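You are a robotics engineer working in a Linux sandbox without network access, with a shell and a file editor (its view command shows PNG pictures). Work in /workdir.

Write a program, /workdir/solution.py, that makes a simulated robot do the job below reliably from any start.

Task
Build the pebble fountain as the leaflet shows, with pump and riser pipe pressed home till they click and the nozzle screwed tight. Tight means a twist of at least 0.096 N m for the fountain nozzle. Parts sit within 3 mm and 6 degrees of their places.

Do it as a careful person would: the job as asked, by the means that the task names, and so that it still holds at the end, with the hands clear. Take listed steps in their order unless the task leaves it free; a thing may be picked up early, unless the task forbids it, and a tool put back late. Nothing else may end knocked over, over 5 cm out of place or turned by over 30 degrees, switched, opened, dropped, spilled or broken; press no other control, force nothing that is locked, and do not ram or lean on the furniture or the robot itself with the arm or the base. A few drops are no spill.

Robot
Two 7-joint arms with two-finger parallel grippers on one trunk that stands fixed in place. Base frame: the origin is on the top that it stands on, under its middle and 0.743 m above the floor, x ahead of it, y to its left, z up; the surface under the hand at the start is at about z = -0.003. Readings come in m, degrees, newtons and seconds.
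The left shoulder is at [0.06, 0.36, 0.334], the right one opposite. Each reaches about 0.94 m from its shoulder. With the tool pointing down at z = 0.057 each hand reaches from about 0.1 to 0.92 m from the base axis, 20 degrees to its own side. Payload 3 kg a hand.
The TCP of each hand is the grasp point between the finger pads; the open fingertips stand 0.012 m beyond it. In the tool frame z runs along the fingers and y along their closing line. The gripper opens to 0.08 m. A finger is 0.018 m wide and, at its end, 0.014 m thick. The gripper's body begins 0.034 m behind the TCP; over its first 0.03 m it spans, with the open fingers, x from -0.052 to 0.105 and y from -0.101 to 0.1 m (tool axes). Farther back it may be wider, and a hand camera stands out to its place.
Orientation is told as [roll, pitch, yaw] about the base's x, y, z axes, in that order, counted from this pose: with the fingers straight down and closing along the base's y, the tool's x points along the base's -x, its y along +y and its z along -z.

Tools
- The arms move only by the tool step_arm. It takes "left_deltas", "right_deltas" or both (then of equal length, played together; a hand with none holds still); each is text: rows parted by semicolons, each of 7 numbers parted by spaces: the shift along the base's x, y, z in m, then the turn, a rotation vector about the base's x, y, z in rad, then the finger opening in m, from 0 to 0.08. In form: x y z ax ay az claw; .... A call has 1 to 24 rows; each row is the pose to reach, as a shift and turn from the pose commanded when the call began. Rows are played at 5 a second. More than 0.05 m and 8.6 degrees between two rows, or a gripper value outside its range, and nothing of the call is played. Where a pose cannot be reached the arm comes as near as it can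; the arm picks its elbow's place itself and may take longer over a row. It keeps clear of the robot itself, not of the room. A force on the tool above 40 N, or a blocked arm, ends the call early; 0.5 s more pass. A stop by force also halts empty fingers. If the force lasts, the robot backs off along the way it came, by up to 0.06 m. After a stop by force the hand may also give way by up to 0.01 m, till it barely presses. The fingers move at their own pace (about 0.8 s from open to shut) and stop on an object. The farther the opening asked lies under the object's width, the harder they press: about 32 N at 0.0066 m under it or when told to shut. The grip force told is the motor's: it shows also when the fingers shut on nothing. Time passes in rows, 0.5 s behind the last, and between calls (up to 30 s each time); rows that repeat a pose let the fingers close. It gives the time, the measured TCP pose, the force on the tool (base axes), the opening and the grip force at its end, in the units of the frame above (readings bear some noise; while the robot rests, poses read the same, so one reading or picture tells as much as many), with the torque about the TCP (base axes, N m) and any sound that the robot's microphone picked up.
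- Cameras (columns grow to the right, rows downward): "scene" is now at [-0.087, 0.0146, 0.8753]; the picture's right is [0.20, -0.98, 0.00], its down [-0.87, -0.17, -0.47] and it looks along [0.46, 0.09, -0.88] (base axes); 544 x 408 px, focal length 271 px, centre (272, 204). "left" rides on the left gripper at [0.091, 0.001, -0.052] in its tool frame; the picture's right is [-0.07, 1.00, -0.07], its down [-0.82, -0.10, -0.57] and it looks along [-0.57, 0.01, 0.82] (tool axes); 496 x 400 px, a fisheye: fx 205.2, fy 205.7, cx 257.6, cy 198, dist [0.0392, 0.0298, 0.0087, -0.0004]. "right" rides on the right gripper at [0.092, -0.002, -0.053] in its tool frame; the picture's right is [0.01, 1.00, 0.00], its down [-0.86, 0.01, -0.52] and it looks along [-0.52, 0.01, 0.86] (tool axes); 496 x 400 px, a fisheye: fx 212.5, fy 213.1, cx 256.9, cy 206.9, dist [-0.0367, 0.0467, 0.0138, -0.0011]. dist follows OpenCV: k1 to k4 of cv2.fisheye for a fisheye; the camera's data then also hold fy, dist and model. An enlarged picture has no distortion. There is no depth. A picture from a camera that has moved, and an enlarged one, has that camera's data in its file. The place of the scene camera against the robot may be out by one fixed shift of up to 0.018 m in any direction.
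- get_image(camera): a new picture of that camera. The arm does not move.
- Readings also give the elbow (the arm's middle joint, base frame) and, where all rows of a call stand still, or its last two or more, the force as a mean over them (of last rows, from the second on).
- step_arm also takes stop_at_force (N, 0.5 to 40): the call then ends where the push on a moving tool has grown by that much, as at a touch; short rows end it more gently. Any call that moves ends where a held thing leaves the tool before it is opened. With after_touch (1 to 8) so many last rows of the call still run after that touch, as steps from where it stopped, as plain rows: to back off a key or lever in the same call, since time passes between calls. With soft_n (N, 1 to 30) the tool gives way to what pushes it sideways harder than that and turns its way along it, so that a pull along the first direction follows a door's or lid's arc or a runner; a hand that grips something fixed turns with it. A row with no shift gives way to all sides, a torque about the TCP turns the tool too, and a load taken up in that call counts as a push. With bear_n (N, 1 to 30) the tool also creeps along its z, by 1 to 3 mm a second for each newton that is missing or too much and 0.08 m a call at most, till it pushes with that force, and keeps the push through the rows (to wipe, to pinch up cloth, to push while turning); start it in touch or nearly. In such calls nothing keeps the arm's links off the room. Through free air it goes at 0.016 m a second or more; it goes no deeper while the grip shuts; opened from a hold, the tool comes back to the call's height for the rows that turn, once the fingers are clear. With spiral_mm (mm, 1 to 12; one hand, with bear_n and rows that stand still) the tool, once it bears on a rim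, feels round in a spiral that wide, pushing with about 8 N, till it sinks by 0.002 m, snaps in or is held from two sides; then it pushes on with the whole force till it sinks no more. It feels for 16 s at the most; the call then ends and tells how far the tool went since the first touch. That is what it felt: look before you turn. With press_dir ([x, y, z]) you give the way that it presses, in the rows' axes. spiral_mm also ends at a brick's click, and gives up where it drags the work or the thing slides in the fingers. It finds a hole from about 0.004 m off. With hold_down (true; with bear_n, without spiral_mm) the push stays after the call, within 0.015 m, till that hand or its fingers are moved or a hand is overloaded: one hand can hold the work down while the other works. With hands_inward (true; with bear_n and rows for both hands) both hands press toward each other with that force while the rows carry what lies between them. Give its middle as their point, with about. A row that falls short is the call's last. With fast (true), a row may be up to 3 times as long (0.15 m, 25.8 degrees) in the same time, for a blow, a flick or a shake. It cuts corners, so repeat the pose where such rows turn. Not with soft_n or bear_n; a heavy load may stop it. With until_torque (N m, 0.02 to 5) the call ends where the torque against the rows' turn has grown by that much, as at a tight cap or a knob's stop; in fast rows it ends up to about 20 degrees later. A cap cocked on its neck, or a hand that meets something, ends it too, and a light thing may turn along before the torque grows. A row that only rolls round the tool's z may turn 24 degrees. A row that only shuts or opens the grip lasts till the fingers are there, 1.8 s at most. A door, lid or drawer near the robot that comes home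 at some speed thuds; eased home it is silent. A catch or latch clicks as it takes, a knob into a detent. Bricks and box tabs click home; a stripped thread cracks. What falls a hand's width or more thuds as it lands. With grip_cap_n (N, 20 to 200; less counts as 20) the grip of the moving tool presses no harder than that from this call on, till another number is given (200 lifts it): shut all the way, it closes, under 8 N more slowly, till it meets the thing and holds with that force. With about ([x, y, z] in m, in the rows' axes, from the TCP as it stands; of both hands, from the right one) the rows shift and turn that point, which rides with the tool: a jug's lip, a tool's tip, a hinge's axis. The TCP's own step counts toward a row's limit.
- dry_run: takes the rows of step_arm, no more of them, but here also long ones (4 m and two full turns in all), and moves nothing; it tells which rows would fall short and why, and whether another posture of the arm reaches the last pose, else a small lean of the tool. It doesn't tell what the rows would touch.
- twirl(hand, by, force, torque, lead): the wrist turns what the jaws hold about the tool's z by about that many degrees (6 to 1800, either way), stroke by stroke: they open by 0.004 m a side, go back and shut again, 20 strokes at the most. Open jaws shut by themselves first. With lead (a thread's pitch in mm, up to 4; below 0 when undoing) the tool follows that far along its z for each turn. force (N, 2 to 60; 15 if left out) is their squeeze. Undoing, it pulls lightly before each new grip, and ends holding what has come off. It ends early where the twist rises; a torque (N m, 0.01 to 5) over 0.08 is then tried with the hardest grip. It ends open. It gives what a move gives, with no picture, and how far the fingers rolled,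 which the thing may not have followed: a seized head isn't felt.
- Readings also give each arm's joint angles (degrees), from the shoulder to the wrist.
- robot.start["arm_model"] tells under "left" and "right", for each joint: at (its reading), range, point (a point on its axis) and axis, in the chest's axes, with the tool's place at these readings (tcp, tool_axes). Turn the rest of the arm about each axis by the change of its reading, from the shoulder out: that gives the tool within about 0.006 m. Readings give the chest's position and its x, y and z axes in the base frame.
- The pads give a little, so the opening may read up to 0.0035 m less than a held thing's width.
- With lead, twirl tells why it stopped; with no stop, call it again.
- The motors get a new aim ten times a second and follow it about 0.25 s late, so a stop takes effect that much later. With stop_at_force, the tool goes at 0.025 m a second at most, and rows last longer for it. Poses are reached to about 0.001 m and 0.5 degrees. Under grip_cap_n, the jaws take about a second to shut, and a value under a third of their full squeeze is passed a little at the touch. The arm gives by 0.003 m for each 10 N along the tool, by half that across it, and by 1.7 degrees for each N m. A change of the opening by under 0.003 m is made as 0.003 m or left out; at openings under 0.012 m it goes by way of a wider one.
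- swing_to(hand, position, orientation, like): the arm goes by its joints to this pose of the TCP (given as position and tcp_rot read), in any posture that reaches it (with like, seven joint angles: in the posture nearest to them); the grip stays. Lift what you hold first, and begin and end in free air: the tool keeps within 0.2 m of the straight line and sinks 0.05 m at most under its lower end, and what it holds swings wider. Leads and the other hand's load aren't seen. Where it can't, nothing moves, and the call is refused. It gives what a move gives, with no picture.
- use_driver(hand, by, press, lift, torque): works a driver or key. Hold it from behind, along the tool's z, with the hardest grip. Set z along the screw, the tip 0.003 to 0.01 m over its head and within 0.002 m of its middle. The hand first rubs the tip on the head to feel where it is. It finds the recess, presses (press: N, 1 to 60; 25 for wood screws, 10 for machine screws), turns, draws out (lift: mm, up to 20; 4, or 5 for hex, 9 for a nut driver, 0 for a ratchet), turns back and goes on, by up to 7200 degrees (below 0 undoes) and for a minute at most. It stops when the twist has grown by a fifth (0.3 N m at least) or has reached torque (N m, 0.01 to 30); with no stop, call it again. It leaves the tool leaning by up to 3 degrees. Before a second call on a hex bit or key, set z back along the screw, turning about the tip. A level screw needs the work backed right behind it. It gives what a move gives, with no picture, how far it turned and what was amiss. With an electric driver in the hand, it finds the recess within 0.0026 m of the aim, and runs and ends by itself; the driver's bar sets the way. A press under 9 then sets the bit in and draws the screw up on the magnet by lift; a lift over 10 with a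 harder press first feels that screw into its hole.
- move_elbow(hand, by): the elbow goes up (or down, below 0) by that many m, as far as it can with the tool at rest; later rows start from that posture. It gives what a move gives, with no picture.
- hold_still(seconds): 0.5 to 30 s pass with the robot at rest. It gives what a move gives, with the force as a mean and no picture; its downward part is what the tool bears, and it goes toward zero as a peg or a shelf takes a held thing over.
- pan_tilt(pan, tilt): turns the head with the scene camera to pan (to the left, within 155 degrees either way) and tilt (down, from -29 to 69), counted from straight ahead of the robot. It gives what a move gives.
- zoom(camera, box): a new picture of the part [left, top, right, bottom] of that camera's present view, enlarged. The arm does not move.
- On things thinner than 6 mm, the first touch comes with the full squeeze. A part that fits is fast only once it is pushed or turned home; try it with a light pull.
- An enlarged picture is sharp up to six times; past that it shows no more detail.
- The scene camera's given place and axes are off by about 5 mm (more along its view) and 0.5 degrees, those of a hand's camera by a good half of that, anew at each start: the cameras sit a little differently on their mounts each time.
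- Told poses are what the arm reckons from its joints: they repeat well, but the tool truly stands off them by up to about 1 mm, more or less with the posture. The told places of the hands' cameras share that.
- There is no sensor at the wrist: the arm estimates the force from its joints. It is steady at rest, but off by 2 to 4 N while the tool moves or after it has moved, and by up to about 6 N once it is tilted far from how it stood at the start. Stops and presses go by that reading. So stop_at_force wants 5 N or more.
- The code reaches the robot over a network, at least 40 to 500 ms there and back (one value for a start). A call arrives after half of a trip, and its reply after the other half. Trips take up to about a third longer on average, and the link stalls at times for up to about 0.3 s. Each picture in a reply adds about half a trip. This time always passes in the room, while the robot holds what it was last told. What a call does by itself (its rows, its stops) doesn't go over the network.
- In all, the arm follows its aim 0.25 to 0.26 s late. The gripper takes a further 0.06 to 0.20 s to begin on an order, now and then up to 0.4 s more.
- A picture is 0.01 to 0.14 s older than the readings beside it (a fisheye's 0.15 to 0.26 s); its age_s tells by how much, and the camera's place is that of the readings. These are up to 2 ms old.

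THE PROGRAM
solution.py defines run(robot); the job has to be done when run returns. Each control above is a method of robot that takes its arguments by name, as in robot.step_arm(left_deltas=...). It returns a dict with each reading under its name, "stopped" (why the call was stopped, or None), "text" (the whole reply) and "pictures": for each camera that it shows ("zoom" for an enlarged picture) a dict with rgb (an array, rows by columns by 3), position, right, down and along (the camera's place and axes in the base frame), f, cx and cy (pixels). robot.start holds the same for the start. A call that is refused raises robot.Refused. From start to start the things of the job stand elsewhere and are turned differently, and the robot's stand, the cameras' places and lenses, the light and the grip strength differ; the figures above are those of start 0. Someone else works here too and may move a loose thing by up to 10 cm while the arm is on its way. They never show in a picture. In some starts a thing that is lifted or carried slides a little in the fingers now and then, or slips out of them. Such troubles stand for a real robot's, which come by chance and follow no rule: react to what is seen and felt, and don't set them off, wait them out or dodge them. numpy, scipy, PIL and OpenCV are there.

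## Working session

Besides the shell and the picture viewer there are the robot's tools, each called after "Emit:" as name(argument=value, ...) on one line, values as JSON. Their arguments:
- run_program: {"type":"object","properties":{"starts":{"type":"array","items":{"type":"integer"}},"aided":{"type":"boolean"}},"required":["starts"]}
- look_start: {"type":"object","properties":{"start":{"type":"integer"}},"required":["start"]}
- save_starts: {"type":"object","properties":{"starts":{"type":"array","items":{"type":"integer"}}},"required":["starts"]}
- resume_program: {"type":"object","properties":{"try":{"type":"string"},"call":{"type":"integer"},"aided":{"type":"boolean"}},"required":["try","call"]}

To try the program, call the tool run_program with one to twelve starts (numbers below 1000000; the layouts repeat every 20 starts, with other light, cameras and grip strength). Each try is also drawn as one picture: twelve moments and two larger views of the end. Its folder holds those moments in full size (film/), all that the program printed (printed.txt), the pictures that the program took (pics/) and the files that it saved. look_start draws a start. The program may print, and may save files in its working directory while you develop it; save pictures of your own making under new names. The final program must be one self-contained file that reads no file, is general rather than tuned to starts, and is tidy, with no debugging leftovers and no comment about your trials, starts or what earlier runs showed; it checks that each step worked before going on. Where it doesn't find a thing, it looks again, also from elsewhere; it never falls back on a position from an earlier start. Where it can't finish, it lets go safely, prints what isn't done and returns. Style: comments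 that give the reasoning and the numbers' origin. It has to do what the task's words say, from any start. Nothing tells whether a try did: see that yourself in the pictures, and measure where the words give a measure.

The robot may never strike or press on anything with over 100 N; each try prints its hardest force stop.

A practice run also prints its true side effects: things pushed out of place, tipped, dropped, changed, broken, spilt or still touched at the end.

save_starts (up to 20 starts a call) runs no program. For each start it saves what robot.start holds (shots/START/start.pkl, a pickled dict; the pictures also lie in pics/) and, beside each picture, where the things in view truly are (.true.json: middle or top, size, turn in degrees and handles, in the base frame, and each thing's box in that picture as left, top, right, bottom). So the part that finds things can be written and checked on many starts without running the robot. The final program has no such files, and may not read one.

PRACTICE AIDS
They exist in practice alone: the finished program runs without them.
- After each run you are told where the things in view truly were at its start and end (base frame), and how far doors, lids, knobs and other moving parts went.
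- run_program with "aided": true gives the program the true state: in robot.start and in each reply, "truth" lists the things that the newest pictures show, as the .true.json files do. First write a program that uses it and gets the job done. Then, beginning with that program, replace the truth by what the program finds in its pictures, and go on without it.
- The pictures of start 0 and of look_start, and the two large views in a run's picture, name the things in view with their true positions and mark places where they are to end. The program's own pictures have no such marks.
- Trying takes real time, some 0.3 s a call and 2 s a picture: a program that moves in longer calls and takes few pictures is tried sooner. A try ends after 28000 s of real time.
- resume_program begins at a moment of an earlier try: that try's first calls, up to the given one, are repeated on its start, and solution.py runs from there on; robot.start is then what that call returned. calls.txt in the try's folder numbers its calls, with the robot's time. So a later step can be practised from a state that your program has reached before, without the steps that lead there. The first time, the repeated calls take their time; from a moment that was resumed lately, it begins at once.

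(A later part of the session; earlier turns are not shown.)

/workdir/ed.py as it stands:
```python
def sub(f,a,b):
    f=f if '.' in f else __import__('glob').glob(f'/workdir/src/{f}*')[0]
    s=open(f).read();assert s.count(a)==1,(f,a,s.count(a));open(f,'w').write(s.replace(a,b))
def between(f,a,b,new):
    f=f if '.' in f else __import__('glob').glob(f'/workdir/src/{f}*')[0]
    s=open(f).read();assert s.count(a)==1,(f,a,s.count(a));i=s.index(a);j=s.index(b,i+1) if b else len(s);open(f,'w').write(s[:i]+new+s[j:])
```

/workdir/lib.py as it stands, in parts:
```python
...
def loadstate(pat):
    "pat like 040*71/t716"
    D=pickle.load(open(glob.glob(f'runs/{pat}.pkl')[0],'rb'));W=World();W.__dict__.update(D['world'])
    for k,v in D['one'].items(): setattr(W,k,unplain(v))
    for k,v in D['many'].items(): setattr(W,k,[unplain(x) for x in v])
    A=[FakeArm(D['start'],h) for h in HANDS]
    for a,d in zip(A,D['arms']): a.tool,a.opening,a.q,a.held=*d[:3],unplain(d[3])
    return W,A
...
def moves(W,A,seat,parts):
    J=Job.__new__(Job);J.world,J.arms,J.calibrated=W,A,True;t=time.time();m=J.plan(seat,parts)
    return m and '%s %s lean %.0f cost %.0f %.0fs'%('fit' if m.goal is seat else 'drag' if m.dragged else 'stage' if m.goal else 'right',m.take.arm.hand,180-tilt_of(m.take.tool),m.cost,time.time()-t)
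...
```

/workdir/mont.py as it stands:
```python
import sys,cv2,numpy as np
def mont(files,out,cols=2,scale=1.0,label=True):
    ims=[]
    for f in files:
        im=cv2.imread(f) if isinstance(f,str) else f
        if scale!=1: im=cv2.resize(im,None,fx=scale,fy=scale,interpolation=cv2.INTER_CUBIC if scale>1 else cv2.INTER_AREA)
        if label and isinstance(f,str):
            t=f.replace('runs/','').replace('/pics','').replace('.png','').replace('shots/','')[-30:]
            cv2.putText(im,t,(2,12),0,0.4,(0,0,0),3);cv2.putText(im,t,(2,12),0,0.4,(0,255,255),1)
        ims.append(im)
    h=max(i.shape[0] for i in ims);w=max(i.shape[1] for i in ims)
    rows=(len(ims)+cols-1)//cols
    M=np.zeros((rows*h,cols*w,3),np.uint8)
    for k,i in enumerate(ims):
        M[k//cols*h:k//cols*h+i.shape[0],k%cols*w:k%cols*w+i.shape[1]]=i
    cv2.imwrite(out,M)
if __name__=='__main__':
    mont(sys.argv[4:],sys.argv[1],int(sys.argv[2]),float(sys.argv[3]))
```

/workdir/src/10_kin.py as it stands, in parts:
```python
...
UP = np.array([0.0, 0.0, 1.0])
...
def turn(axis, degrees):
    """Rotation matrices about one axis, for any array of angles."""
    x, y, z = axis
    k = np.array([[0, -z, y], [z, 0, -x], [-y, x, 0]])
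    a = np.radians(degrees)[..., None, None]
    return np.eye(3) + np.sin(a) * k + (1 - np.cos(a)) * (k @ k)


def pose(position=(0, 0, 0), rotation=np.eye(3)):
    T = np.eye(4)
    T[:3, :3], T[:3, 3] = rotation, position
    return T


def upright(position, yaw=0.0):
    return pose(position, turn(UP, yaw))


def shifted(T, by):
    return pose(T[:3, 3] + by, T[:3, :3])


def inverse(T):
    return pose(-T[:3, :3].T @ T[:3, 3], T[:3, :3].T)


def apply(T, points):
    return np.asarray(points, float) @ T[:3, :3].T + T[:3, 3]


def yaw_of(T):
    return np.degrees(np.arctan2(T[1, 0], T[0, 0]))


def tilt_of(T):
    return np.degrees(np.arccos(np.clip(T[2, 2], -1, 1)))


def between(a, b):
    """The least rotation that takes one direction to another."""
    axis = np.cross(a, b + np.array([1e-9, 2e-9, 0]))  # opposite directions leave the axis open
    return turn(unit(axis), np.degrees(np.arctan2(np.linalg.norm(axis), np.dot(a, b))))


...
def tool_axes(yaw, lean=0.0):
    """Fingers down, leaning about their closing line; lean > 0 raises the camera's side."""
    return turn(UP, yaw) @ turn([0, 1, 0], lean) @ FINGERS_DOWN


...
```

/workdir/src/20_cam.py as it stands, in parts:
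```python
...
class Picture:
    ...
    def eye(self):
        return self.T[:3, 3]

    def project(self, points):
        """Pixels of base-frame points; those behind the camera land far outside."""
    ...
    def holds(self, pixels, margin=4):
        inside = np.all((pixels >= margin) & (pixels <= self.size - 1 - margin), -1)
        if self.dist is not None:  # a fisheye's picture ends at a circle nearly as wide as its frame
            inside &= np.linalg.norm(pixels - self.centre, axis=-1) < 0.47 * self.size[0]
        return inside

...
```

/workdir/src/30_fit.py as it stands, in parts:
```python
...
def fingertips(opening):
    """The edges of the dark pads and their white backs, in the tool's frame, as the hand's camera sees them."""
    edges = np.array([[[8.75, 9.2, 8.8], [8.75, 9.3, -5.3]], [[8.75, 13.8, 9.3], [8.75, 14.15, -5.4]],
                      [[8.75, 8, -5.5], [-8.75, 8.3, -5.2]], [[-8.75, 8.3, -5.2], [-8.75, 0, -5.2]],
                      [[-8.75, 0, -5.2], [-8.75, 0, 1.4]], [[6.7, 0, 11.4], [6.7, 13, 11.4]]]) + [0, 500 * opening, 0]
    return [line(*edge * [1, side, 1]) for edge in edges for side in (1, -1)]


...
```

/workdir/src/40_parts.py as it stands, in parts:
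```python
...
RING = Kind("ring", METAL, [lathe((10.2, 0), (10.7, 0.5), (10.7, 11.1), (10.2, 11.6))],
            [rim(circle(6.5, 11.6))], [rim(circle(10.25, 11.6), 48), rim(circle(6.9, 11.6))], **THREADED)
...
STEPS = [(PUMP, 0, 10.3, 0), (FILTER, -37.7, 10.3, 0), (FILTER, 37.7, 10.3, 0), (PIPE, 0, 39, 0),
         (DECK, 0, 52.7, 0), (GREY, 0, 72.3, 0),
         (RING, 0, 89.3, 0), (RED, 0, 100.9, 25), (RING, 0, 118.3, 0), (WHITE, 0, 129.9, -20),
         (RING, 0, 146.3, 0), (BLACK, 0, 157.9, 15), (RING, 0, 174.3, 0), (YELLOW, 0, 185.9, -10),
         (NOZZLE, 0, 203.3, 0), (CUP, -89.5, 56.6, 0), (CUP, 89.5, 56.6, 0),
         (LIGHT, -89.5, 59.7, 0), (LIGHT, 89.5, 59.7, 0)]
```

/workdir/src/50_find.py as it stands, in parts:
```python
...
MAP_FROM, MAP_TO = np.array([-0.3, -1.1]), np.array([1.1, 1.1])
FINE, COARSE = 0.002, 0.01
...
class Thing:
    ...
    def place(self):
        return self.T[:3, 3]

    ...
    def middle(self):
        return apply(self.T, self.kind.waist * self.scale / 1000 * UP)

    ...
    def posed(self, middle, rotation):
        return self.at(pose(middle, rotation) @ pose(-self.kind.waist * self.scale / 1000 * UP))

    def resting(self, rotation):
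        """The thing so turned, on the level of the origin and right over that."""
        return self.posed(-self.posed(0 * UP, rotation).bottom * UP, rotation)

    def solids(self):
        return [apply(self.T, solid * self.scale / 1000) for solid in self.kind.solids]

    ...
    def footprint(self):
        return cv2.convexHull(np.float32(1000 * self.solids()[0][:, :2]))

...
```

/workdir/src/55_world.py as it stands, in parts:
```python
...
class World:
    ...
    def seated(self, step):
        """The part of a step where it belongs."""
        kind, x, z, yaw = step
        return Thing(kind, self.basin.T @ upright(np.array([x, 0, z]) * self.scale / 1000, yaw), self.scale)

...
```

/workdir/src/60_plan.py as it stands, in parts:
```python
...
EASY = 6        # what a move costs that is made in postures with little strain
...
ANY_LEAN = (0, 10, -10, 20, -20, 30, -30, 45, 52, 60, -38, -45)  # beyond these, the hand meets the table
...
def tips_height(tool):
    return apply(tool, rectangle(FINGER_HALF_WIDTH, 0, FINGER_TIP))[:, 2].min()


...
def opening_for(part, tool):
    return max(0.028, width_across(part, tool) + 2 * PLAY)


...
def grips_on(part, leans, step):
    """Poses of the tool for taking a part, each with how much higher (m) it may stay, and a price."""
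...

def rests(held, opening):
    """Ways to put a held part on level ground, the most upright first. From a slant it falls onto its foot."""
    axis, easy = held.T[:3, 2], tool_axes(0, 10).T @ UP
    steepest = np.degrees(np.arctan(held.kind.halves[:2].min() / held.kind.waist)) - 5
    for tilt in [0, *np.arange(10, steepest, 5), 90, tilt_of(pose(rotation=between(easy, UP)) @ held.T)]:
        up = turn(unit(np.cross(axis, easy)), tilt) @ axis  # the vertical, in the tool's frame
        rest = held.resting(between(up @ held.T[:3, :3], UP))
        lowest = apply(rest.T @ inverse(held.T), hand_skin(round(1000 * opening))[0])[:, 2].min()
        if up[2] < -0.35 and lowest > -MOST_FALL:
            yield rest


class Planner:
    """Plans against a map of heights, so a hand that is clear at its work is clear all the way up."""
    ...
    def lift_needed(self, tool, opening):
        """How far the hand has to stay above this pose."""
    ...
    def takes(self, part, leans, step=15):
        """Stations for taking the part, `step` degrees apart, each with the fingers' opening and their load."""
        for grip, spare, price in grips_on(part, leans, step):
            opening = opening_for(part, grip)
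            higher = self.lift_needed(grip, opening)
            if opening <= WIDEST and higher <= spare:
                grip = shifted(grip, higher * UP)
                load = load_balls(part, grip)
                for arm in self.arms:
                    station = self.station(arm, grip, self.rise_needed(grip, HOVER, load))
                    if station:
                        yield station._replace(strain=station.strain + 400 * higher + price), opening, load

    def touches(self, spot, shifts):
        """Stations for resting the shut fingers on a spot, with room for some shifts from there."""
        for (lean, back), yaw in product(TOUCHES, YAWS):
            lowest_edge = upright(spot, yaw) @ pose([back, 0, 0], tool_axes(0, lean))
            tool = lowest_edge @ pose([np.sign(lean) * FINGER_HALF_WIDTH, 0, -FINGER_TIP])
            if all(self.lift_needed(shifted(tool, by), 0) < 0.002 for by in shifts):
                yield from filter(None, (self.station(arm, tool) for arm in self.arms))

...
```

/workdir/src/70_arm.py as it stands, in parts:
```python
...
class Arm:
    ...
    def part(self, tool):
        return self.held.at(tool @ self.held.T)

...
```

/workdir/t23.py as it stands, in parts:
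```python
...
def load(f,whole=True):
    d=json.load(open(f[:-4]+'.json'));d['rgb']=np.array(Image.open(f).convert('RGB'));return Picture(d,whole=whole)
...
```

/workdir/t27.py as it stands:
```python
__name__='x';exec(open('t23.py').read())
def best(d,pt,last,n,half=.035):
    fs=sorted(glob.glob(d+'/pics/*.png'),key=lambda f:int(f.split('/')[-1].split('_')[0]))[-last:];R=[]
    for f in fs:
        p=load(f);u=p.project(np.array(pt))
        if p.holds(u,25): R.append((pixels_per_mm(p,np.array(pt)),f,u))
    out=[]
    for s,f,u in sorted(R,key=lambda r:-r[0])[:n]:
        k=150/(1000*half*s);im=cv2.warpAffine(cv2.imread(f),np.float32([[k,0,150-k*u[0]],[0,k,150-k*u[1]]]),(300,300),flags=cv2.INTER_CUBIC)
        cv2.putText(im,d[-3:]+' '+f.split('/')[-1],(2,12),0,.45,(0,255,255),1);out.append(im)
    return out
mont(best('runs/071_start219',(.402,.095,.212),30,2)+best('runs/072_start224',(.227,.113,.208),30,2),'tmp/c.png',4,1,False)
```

View /workdir/tmp/c.png

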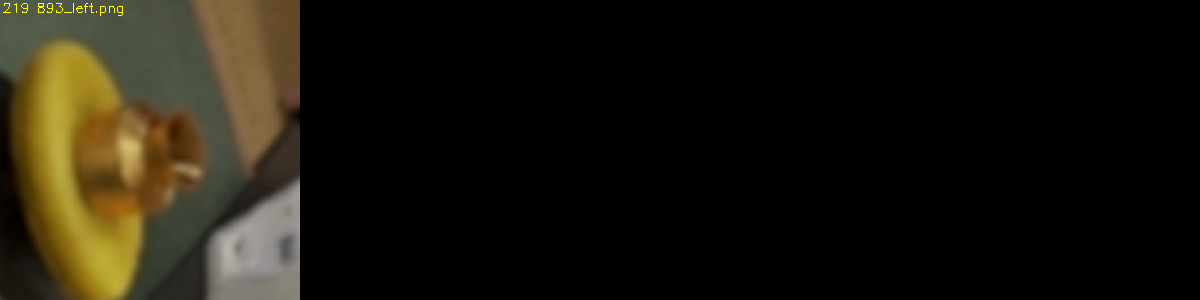

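```bash
cd /workdir && ls runs/072_start224/film | tr '\n' ' '; sed -i '$d' t27.py && cat >> t27.py <<'E'
f=sorted(glob.glob('runs/072_start224/film/*'))
mont(best('runs/072_start224',(.227,.113,.208),42,2)+[cv2.resize(cv2.imread(x)[160:260,185:285],(300,300),interpolation=cv2.INTER_CUBIC) for x in f[-2:]],'tmp/c.png',4,1,False)
E
./py t27.py; cat > t28.py <<'E'
exec(open('lib.py').read())
W,A=loadstate('059*170/s875');seat=W.seated(STEPS[12]);W.loose=[t for t in W.loose if t.kind is not RING]
print(W.basin.place,[(t.kind.name,t.place[:2].round(2).tolist()) for t in W.loose])
for ang in (0,15,30,40,50,60,75,90,120,135,150):
    a=np.radians(99-ang);ring=Thing(RING,np.eye(4),W.scale,1.,True);ring=ring.posed(np.array([.425,.09,W.table+.0107*W.scale]),between(UP,np.array([np.cos(a),np.sin(a),0])))
    W.loose.append(ring);pl=Planner(W,A,ring);G=list(grips_on(ring,ANY_LEAN,15));n=sum(pl.lift_needed(g,opening_for(ring,g))<=sp for g,sp,_ in G)
    print(ang,'grips',len(G),'free',n,'takes',len(list(pl.takes(ring,ANY_LEAN))),'touches',len(list(pl.touches(np.r_[ring.middle[:2],ring.top],[0*UP]))),moves(W,A,seat,[ring]),flush=True);W.loose.pop()
print('in basin frame',1000*apply(inverse(W.basin.T),ring.middle),72.7*W.scale)
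h=cv2.applyColorMap(np.uint8(255*np.clip((pl.heights-W.table)/.35,0,1)**.5),cv2.COLORMAP_TURBO)
for p in np.concatenate(ring.solids()): c=np.rint((p[:2]-MAP_FROM)/FINE).astype(int);h[c[0],c[1]]=255
c=(ring.middle[:2]-MAP_FROM)/FINE;cv2.imwrite('tmp/c.png',np.hstack([cv2.imread('tmp/c.png'),cv2.resize(cv2.getRectSubPix(h,(200,200),(c[1],c[0]))[::-1,::-1],(300,300))]))
E
./py t28.py
```

```text
00_0s.png 01_46s.png 02_87s.png 03_185s.png 04_291s.png 05_450s.png 06_623s.png 07_858s.png 08_1058s.png 09_1308s.png 10_1560s.png 11_1847s.png [ 0.34  0.13 -0.  ] [('tea light', [0.37, -0.06]), ('tea light', [0.42, -0.13]), ('cup', [0.2, -0.37]), ('yellow pebble', [0.46, -0.04]), ('nozzle', [0.46, 0.2]), ('cup', [0.22, 0.01])]
0 grips 48 free 0 takes 0 touches 1 drag left lean 59 cost 40 0s
15 grips 48 free 0 takes 0 touches 1 drag left lean 59 cost 40 0s
30 grips 48 free 0 takes 0 touches 1 drag left lean 59 cost 40 0s
40 grips 48 free 0 takes 0 touches 1 drag left lean 59 cost 40 1s
50 grips 48 free 0 takes 0 touches 1 drag left lean 59 cost 40 0s
60 grips 48 free 0 takes 0 touches 1 drag left lean 59 cost 40 0s
75 grips 48 free 0 takes 0 touches 1 drag left lean 59 cost 40 0s
90 grips 48 free 0 takes 0 touches 1 drag left lean 59 cost 40 0s
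120 grips 48 free 0 takes 0 touches 1 drag left lean 59 cost 40 0s
135 grips 48 free 0 takes 0 touches 1 drag left lean 59 cost 40 1s
150 grips 48 free 0 takes 0 touches 1 drag left lean 59 cost 40 0s
in basin frame [54.71 81.49 10.31] 70.03689575067165
```

View /workdir/tmp/c.png

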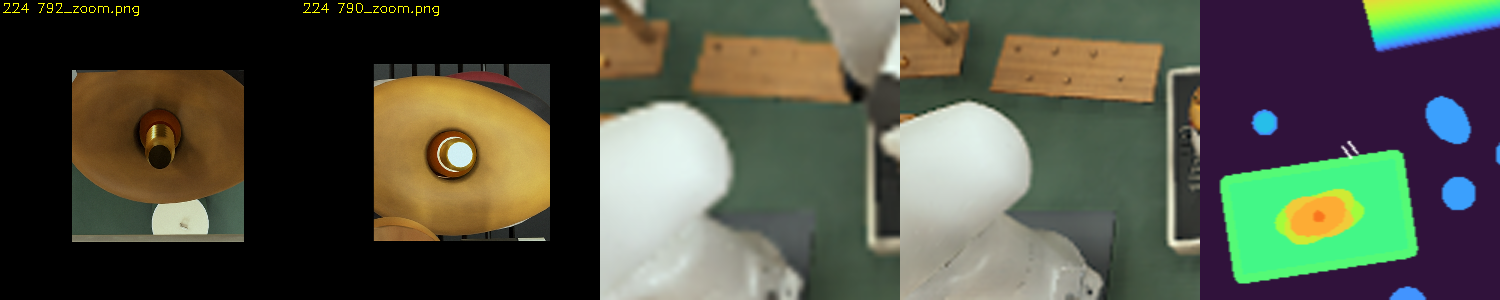

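```bash
cd /workdir && cat > tmp/e.py <<'E'
exec(open('ed.py').read())
sub('60','''def rests(held, opening):
''','''def grips_beside(part, basin, leans):
    """More such poses for a fallen part that lies against the basin: along its wall, with the very fingertips.

    Leaning fingers reach 15 mm past the grasp point, and the map keeps 3 mm off the wall."""
    apart = -cv2.pointPolygonTest(basin.footprint(), tuple(1000 * part.middle[:2]), True) / 1000
    deep = min(0.009, part.middle[2] - part.bottom - 0.0016)
    if part.fallen and 0 < apart < 0.018:
        back = min(0.0185 - apart, 0.013)
        for lean, yaw in product(leans, yaw_of(basin.T) + np.arange(0, 360, 90)):
            tool = upright(part.middle, yaw) @ pose([back * np.sign(lean), 0, 0], tool_axes(0, lean))
            yield shifted(tool, (tool[2, 3] - tips_height(tool) - deep) * UP), deep / 2, EASY


def rests(held, opening):
''')
sub('60','''        for grip, spare, price in grips_on(part, leans, step):
''','''        for grip, spare, price in (*grips_on(part, leans, step), *grips_beside(part, self.world.basin, leans)):
''')
E
python3 tmp/e.py; cat > t28.py <<'E'
exec(open('lib.py').read())
W,A=loadstate('059*170/s875');seat=W.seated(STEPS[12]);W.loose=[t for t in W.loose if t.kind is not RING]
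for side,x in ((1,.055),(1,0),(-1,.03)):
  for ang in (0,40,90,None):
    ax=UP if ang is None else W.basin.T[:3,:3]@turn(UP,ang)[:,0]
    ring=Thing(RING,np.eye(4),W.scale,1.,True).resting(between(UP,ax));ext=abs(ring.solids()[0]@W.basin.T[:3,1]).max()
    ring.T=shifted(ring.T,apply(W.basin.T,[x,side*(.0727*W.scale+ext),0]))
    W.loose.append(ring);pl=Planner(W,A,ring)
    print(side,x,ang,'%.1f'%(1000*ext),'takes',sorted(round(180-tilt_of(t[0].tool)) for t in pl.takes(ring,ANY_LEAN)),moves(W,A,seat,[ring]),flush=True);W.loose.pop()
E
./py t28.py; tail -3 runs/073_start230/calls.txt; cat > t29.py <<'E'
__name__='x';exec(open('t23.py').read())
pt=np.array((.227,.113,.208));ims=[]
for f in sorted(glob.glob('runs/072_start224/pics/*.png'),key=lambda f:-int(f.split('/')[-1].split('_')[0])):
    p=load(f)
    if p.holds(p.project(pt),5): ims.append(cv2.resize(cv2.imread(f),(260,260)));print(f);break
ims.append(cv2.resize(cv2.imread('runs/072_start224/film/11_1847s.png')[165:265,250:350],(260,260),interpolation=cv2.INTER_CUBIC))
mont(ims,'tmp/d.png',2,1,False)
E
./py t29.py
```

```text
1 0.055 0 10.3 takes [20, 20, 30, 30, 30, 30] right right lean 30 cost 27 0s
1 0.055 40 11.2 takes [20, 20, 30, 30, 30, 30] right left lean 30 cost 32 0s
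1 0.055 90 5.6 takes [20, 20, 30, 30, 30, 30] right right lean 30 cost 18 0s
1 0.055 None 10.3 takes [20, 20, 30, 30, 30, 30] stage right lean 30 cost 19 7s
1 0 0 10.3 takes [20, 20, 30, 30] right right lean 30 cost 27 0s
1 0 40 11.2 takes [20, 20, 30, 30, 45, 45] right left lean 45 cost 27 1s
1 0 90 5.6 takes [20, 20, 30, 30, 45, 45] right left lean 45 cost 17 0s
1 0 None 10.3 takes [20, 20, 30, 30, 45, 45] fit left lean 45 cost 10 1s
-1 0.03 0 10.3 takes [20, 20, 30, 30, 30] right right lean 30 cost 33 0s
-1 0.03 40 11.2 takes [20, 20, 30, 30, 30] right right lean 30 cost 33 3s
-1 0.03 90 5.6 takes [20, 20, 30, 30, 30] right right lean 30 cost 33 0s
-1 0.03 None 10.3 takes [20, 20, 30, 30, 30] stage right lean 30 cost 19 7s
1311 2140.2 s swing_to
1312 2142.4 s swing_to
1313 2144.7 s swing_to
runs/072_start224/pics/810_zoom.png
```

View /workdir/tmp/d.png

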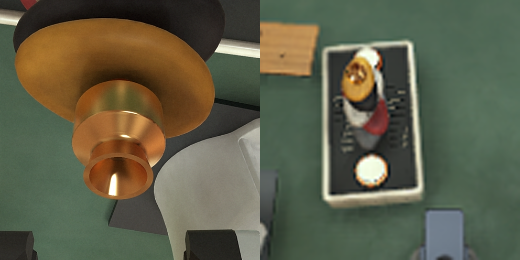

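```bash
cd /workdir && md5sum solution.py final_v3.py && wc -l solution.py && ls src && diff -r src src.bak9; cat build.sh; cat dev.py
```

```text
7f3a71c35985e9c316f91a27b8117e94  solution.py
7f3a71c35985e9c316f91a27b8117e94  final_v3.py
2816 solution.py
10_kin.py
15_body.py
20_cam.py
30_fit.py
40_parts.py
50_find.py
55_world.py
60_plan.py
70_arm.py
80_job.py
diff -r src/60_plan.py src.bak9/60_plan.py
116,128d115
< def grips_beside(part, basin, leans):
<     """More such poses for a fallen part that lies against the basin: along its wall, with the very fingertips.
< 
<     Leaning fingers reach 15 mm past the grasp point, and the map keeps 3 mm off the wall."""
<     apart = -cv2.pointPolygonTest(basin.footprint(), tuple(1000 * part.middle[:2]), True) / 1000
<     deep = min(0.009, part.middle[2] - part.bottom - 0.0016)
<     if part.fallen and 0 < apart < 0.018:
<         back = min(0.0185 - apart, 0.013)
<         for lean, yaw in product(leans, yaw_of(basin.T) + np.arange(0, 360, 90)):
<             tool = upright(part.middle, yaw) @ pose([back * np.sign(lean), 0, 0], tool_axes(0, lean))
<             yield shifted(tool, (tool[2, 3] - tips_height(tool) - deep) * UP), deep / 2, EASY
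< 
< 
306c293
<         for grip, spare, price in (*grips_on(part, leans, step), *grips_beside(part, self.world.basin, leans)):
---
>         for grip, spare, price in grips_on(part, leans, step):
#!/bin/sh
# build.sh final | build.sh ["python lines appended, e.g. RESUME=('029_start60',120);UNTIL=3;TRIES=1"]
cd /workdir
if [ "$1" = final ]; then cat src/*.py | grep -v '#DEV' > solution.py
else (echo "import os;os.environ['OPENBLAS_NUM_THREADS']='1'"; cat src/*.py dev.py; echo "$1") > solution.py; fi
python3 -c "compile(open('solution.py').read(),'s','exec')"


# ======================= development harness (not in the final file)
import pickle,time,sys,os,traceback
np.set_printoptions(suppress=True,precision=2,linewidth=200)
cv2.setNumThreads(1)
LOG=open('log.txt','w',buffering=1)
KINDS={k.name:k for k in [s[0] for s in STEPS]+[BASIN,BOARD,LEAFLET]}
class Proxy:
    def __init__(s,r): s.r=r;s.n=0;s.start=r.start;s.Refused=r.Refused;s.truth=None
    def __getattr__(s,name):
        def call(**kw):
            s.n+=1
            try: L=getattr(s.r,name)(**kw)
            except s.Refused as e: print(s.n,name,'REFUSED',str(e)[:40],kw.get('hand'),[a.q.tolist() for a in JOB.arms if a.hand==kw.get('hand')],np.round(kw.get('like',0),1).tolist(),file=LOG);raise
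            s.truth=L.get('truth') or s.truth
            if name not in('zoom','get_image'):
                h=kw.get('hand') or ('left' if 'left_deltas' in kw else 'right');f=sys._getframe(1);st=[]
                while f and len(st)<9: st.append(f.f_code.co_name);f=f.f_back
                x={k:v for k,v in L.items() if k in('heard','fingers rolled') or 'reach' in k or 'hardest press' in k}
                print(s.n,'%.0f'%L['clock'],'<'.join(a for a in st[2:] if a[0]!='<' and a not in("build","run","fill","play","follow","glide","swing","finish")),h[0],(np.array(L[h+'_position'])*1000).round(1),'F',L[h+'_contact_force'],'w',L[h+'_gripper_width'],L[h+'_gripper_force'],('STOP '+L['stopped'][:70]) if L['stopped'] else '',x or '',file=LOG)
            return L
        return call
def plain(t): return t and ([n for n,k in KINDS.items() if k is t.kind][0],t.T,t.scale,t.quality,t.fallen)
def unplain(d): return d and Thing(KINDS[d[0]],*d[1:])
def overlay(fit,pic,size=230):
    k=size/pic.size.max();im=cv2.resize((255*(pic.rgb[:,:,::-1]/255.)**.65).astype(np.uint8),None,fx=k,fy=k,interpolation=cv2.INTER_AREA)
    P=model_edges(fit.shape,fit.T,fit.scale,pic)[0]
    for u in pic.project(P)[pic.shows(P)]: cv2.circle(im,tuple((((u+.5)*k-.5)*16).round().astype(int)),12,(255,0,255),-1,cv2.LINE_AA,4)
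    out=np.zeros((size,size,3),np.uint8);out[:im.shape[0],:im.shape[1]]=im[::-1,::-1][:size,:size];return out
_init=Fit.__init__;NF=[0]
def _fit(s,shape,pictures,T,scale,sigma,*a,**k):
    s.dev=[p.mount for p in pictures],T,scale,sigma;_init(s,shape,pictures,T,scale,sigma,*a,**k)
def record(s,who,**more):
    cams,T,scale,sigma=s.dev;pictures=s.pictures
    NF[0]+=1;d=JOB.world.checked;tag='%02d_%03d_%s'%(d,NF[0],who)
    print('  fit',tag,STEPS[min(d,18)][0].name,'sup %.2f/%.2f'%(s.support,s.closeness),'mv',s.moved[sigma>1e-4].round(1),'at',(1000*s.T[:3,3]).round(1),'%.1f sc %.3f'%(yaw_of(s.T),s.scale),file=LOG)
    for i,p in enumerate(pictures[-2:]):
        im=overlay(s,p);cv2.putText(im,'%d %s %.2f'%(d,who[:10],s.support),(2,12),0,.4,(0,255,255),1);cv2.imwrite('f%s_%d.jpg'%(tag,i),im)
    pickle.dump(dict(more,T0=T,T=s.T,scale0=scale,scale=s.scale,sigma=sigma,kit=JOB.world.scale,support=s.support,tools=[a.tool for a in JOB.arms],pics=[dict({k:v for k,v in p.__dict__.items() if k not in('rgb','tints','bare','robot')},tone=None if p.tints is None else (tones(p)-p.tints)[0,0],mount=c,rgb=cv2.imencode('.jpg',p.rgb,[1,97,7,0x111111])[1]) for p,c in zip(pictures,cams)]),open('f%s.pkl'%tag,'wb'))
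Fit.__init__=_fit
def truth_near(s,kind,at):
    c=[t for t in s.rig.robot.truth or [] if kind.name in t['name']]
    return min(c,key=lambda t:np.linalg.norm(t['centre']-at),default=None)
def sized(s,part,seen,pictures):
    tr=truth_near(s,part.kind,part.middle);fit=getattr(seen,'fit',None) or Fit(part.kind.shape,pictures,seen.T,seen.scale,doubt())
    print('  in sized',part.kind.name,'q %.2f col %.2f tilt %.0f'%(seen.quality,getattr(seen,'coloured',0),tilt_of(seen.T)),(1000*seen.middle).round(),tr and ((1000*np.array(tr['centre'])).round(),tr['tilt']),file=LOG)
    record(fit,'sized',truth=tr,part=plain(part),tints=np.float16(s.world.tints.get(part.kind,0)),table=s.world.table,known=[plain(t) for t in s.world.loose+s.world.built()])
_fill=Job.fill
def dump(s,name):
    W=s.world;R=s.rig.robot
    pickle.dump(dict(start={k:v for k,v in R.start.items() if k!='truth'},world={k:v for k,v in W.__dict__.items() if k in('mounts','clutter','bare','done','checked')},lost={k.name:v for k,v in W.lost.items()},one={k:plain(getattr(W,k)) for k in('basin','board')},many={k:[plain(t) for t in getattr(W,k)] for k in('loose','leaflets','mistaken','first_parts')},mat=W.mat,tints={k.name:np.float16(v) for k,v in W.tints.items()} if name!="s" else None,arms=[(a.tool,a.opening,a.q,plain(a.held)) for a in s.arms]),open('%s%d.pkl'%(name,R.n),'wb'))
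def fill(s,seat):
    W=s.world;dump(s,'s')
    if W.done>=(UNTIL[int(1e7*abs(W.basin.place[0]))%len(UNTIL)] if isinstance(UNTIL,list) else UNTIL):
        try: ROUNDS and scatter(s)
        except Exception: print(traceback.format_exc()[-700:])
        raise KeyboardInterrupt
    print('== step',W.done,seat.kind.name,'call',s.rig.robot.n,'cpu %.0f'%time.process_time(),'loose',len(W.loose),file=LOG)
    try: _fill(s,seat)
    except Trouble: dump(s,'t');raise
Job.fill=fill
_take=Job.take
def take(s,arm,part,grip):
    _take(s,arm,part,grip)
    if s.world.done in DROPS:
        W=s.world;DROPS.remove(W.done);rng=np.random.default_rng(int(1e7*abs(part.place[0])))
        if rng.random()>PDROP: return
        if rng.random()<PFAR:
            pl=s.planner();arm.withdraw(pl);to=arm.tool[:3,3]+rng.uniform(.3,.9)*(W.basin.place-arm.tool[:3,3])
            to[2]=max(arm.tool[2,3],max(t.top for t in W.things())+.04+arm.tool[2,3]-arm.part(arm.tool).place[2])
            st=pl.station(arm,pose(to,arm.tool[:3,:3]),0,arm.load)
            if st: arm.visit(pl,st)
        else: arm.glide(shifted(arm.tool,rng.choice([0,.02,.06])*UP))
        k=arm.held.kind;arm.held=None;arm.jaws(.08);W.lose(k,arm.tool[:3,3]);raise Trouble('dev drop %s at %s'%(k.name,arm.tool[:3,3]))
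Job.take=take
_plan=Job.plan
def plan(s,seat,parts):
    t=time.process_time();m=_plan(s,seat,parts)
    if not m: print('  in plan none',seat.kind.name,file=LOG)
    elif m.goal is not seat or m.part.fallen or m.cost>9: print('  in plan %.1f'%m.cost,'drag' if m.dragged else 'fit' if m.goal is seat else 'stage' if m.goal else 'right',m.take.arm.hand,'lean %.0f'%(180-tilt_of(m.take.tool)),m.part.place,m.goal and m.goal.place,'%.0fs'%(time.process_time()-t),file=LOG)
    return m
Job.plan=plan
_run=run;_jinit=Job.__init__
def jinit(s,robot):
    global JOB
    JOB=s
    if not RESUME: return _jinit(s,robot)
    D=pickle.load(open('/workdir/runs/%s/s%d.pkl'%RESUME,'rb'));now=robot.start;robot.start=D['start'];robot.n=RESUME[1]
    _jinit(s,robot);W=s.world;W.__dict__.update(D['world']);W.mat=D['mat'];s.calibrated=True
    s.rig.do('hold_still',seconds=.5)
    for k,v in D['one'].items(): setattr(W,k,unplain(v))
    for k,v in D['many'].items(): setattr(W,k,[unplain(x) for x in v])
    for a,d in zip(s.arms,D['arms']): a.opening=d[1]
    W.lost={KINDS[n]:v for n,v in D['lost'].items()}
    def once(): del s.survey
    s.survey=once
Job.__init__=jinit
def run(robot):
    t=time.time()
    try: _run(Proxy(robot))
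    except KeyboardInterrupt: pass
    except Exception: print(traceback.format_exc()[-700:])
    print('steps',JOB.world.done,'calls',JOB.rig.robot.n,'real %.0f cpu %.0f'%(time.time()-t,time.process_time()),'MB',__import__('resource').getrusage(0).ru_maxrss//1024)
def scatter(s):
    W=s.world;rng=np.random.default_rng(int(1e7*abs(W.basin.place[0])));res=[]
    seat=lambda k:W.seated(next(x for x in STEPS[W.done:] if x[0] is k))
    pool=[k for k in dict.fromkeys(x[0] for x in STEPS[W.done:]) if k.name not in SKIP];pool=[pool[i] for i in rng.permutation(len(pool))]
    for r in range(ROUNDS):
        A=[k for k in pool if k in(RING,NOZZLE,CUP)];B=[k for k in pool if k not in A]
        kinds=[PUMP,FILTER] if W.done==0 else [FILTER] if W.done<3 else [A[r%len(A)],B[r%len(B)]];stale=False
        for k in kinds:
            try:
                if stale: s.free_hands();s.survey();stale=False
                arm=s.fetch(seat(k),[t for t in W.loose if t.kind is k]);pl=s.planner();arm.withdraw(pl);home=arm.tool[:3,3]
                for _ in range(60):
                    a=rng.uniform(0,7);to=(W.basin.place+rng.uniform(.05,.13)*np.r_[np.cos(a),np.sin(a),0]) if rng.random()<.5 else home+rng.uniform(0,.6)*(W.basin.place-home)
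                    to[2]=max(.2,max(t.top for t in W.things())+.06);a=rng.uniform(0,7)
                    st=pl.station(arm,pose(to,turn(UP,rng.uniform(0,360))@turn([np.cos(a),np.sin(a),0],rng.uniform(0,MAXT))@arm.tool[:3,:3]),0,arm.load)
                    if st and st.strain<5 and st.tool[2,2]<-.4: arm.visit(pl,st);break
                arm.held=None;arm.jaws(.08);W.lose(k,arm.tool[:3,3])
            except SETBACKS as e: print('!! pre',k.name,e if isinstance(e,Trouble) else 'CRASH '+traceback.format_exc()[-600:],file=LOG);stale=True
        stale=True
        for k in kinds:
            ok=False
            for tries in range(3):
                try:
                    if stale: s.free_hands();dump(s,'u');s.survey();stale=False
                    dump(s,'s');parts=[t for t in W.loose if t.kind is k];print('== step',W.done,k.name,'call',s.rig.robot.n,'cpu %.0f'%time.process_time(),file=LOG)
                    parts=[t for t in parts if t.fallen]
                    s.lay_down(s.fetch(seat(k),parts));p=W.loose[-1];p.fallen=False;W.lost.pop(k,None);[a for a in s.arms if abs(a.q-PARKED).max()>10][0].picture()
                    tr=truth_near(s,k,p.middle);ok='tilt%s'%(tr and tr['tilt']);break
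                except SETBACKS as e: print('!!',e if isinstance(e,Trouble) else 'CRASH '+traceback.format_exc()[-600:],file=LOG);stale=True
            if not ok: W.lost.pop(k,None)
            res.append('%s:%s/%d'%(k.name[:6],ok,tries));print('  in RESULT',res[-1],file=LOG)
    print(*res)
SKIP=('pipe','deck');ROUNDS=0;MAXT=80;PDROP=1;PFAR=.5;RESUME=None;UNTIL=99;DROPS=[]
```

```bash
cd /workdir && ls runs | tail -20 && ls runs/073_start230 | head && cat runs/073_start230/printed.txt | tail -40 && tail -30 runs/073_start230/calls.txt | cut -c1-200
```

```text
069_start215
069_start216
069_start217
069_start218
070_start217
071_start217
071_start219
071_start220
071_start221
071_start222
072_start223
072_start224
072_start225
072_start226
072_start227
073_start228
073_start229
073_start230
073_start231
073_start232
calls.txt
film
film.png
pics
printed.txt
solution.py
the filter slipped out of the fingers
the pipe slipped out of the fingers
the ring slipped out of the fingers
no ring can be reached
no ring can be reached
no ring can be reached
no ring can be reached
the ring did not stay where it was put
no ring can be reached
no ring can be reached
Not done: ring, yellow pebble, nozzle, cup, cup, tea light, tea light
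1284 2093.9 s step_arm
1285 2096.0 s step_arm
1286 2096.2 s get_image
1287 2096.5 s zoom
1288 2098.4 s step_arm
1289 2105.6 s swing_to
1290 2107.1 s step_arm
1291 2107.3 s get_image
1292 2109.0 s step_arm
1293 2109.2 s get_image
1294 2109.5 s zoom
1295 2111.7 s step_arm
1296 2113.6 s step_arm
1297 2115.7 s step_arm
1298 2119.4 s step_arm
1299 2119.6 s zoom
1300 2121.9 s step_arm
1301 2122.9 s step_arm
1302 2124.0 s swing_to
1303 2125.6 s step_arm
1304 2127.1 s step_arm
1305 2128.6 s step_arm
1306 2130.5 s step_arm
1307 2131.6 s step_arm
1308 2134.2 s step_arm
1309 2136.3 s step_arm
1310 2138.8 s step_arm
1311 2140.2 s swing_to
1312 2142.4 s swing_to
1313 2144.7 s swing_to
```

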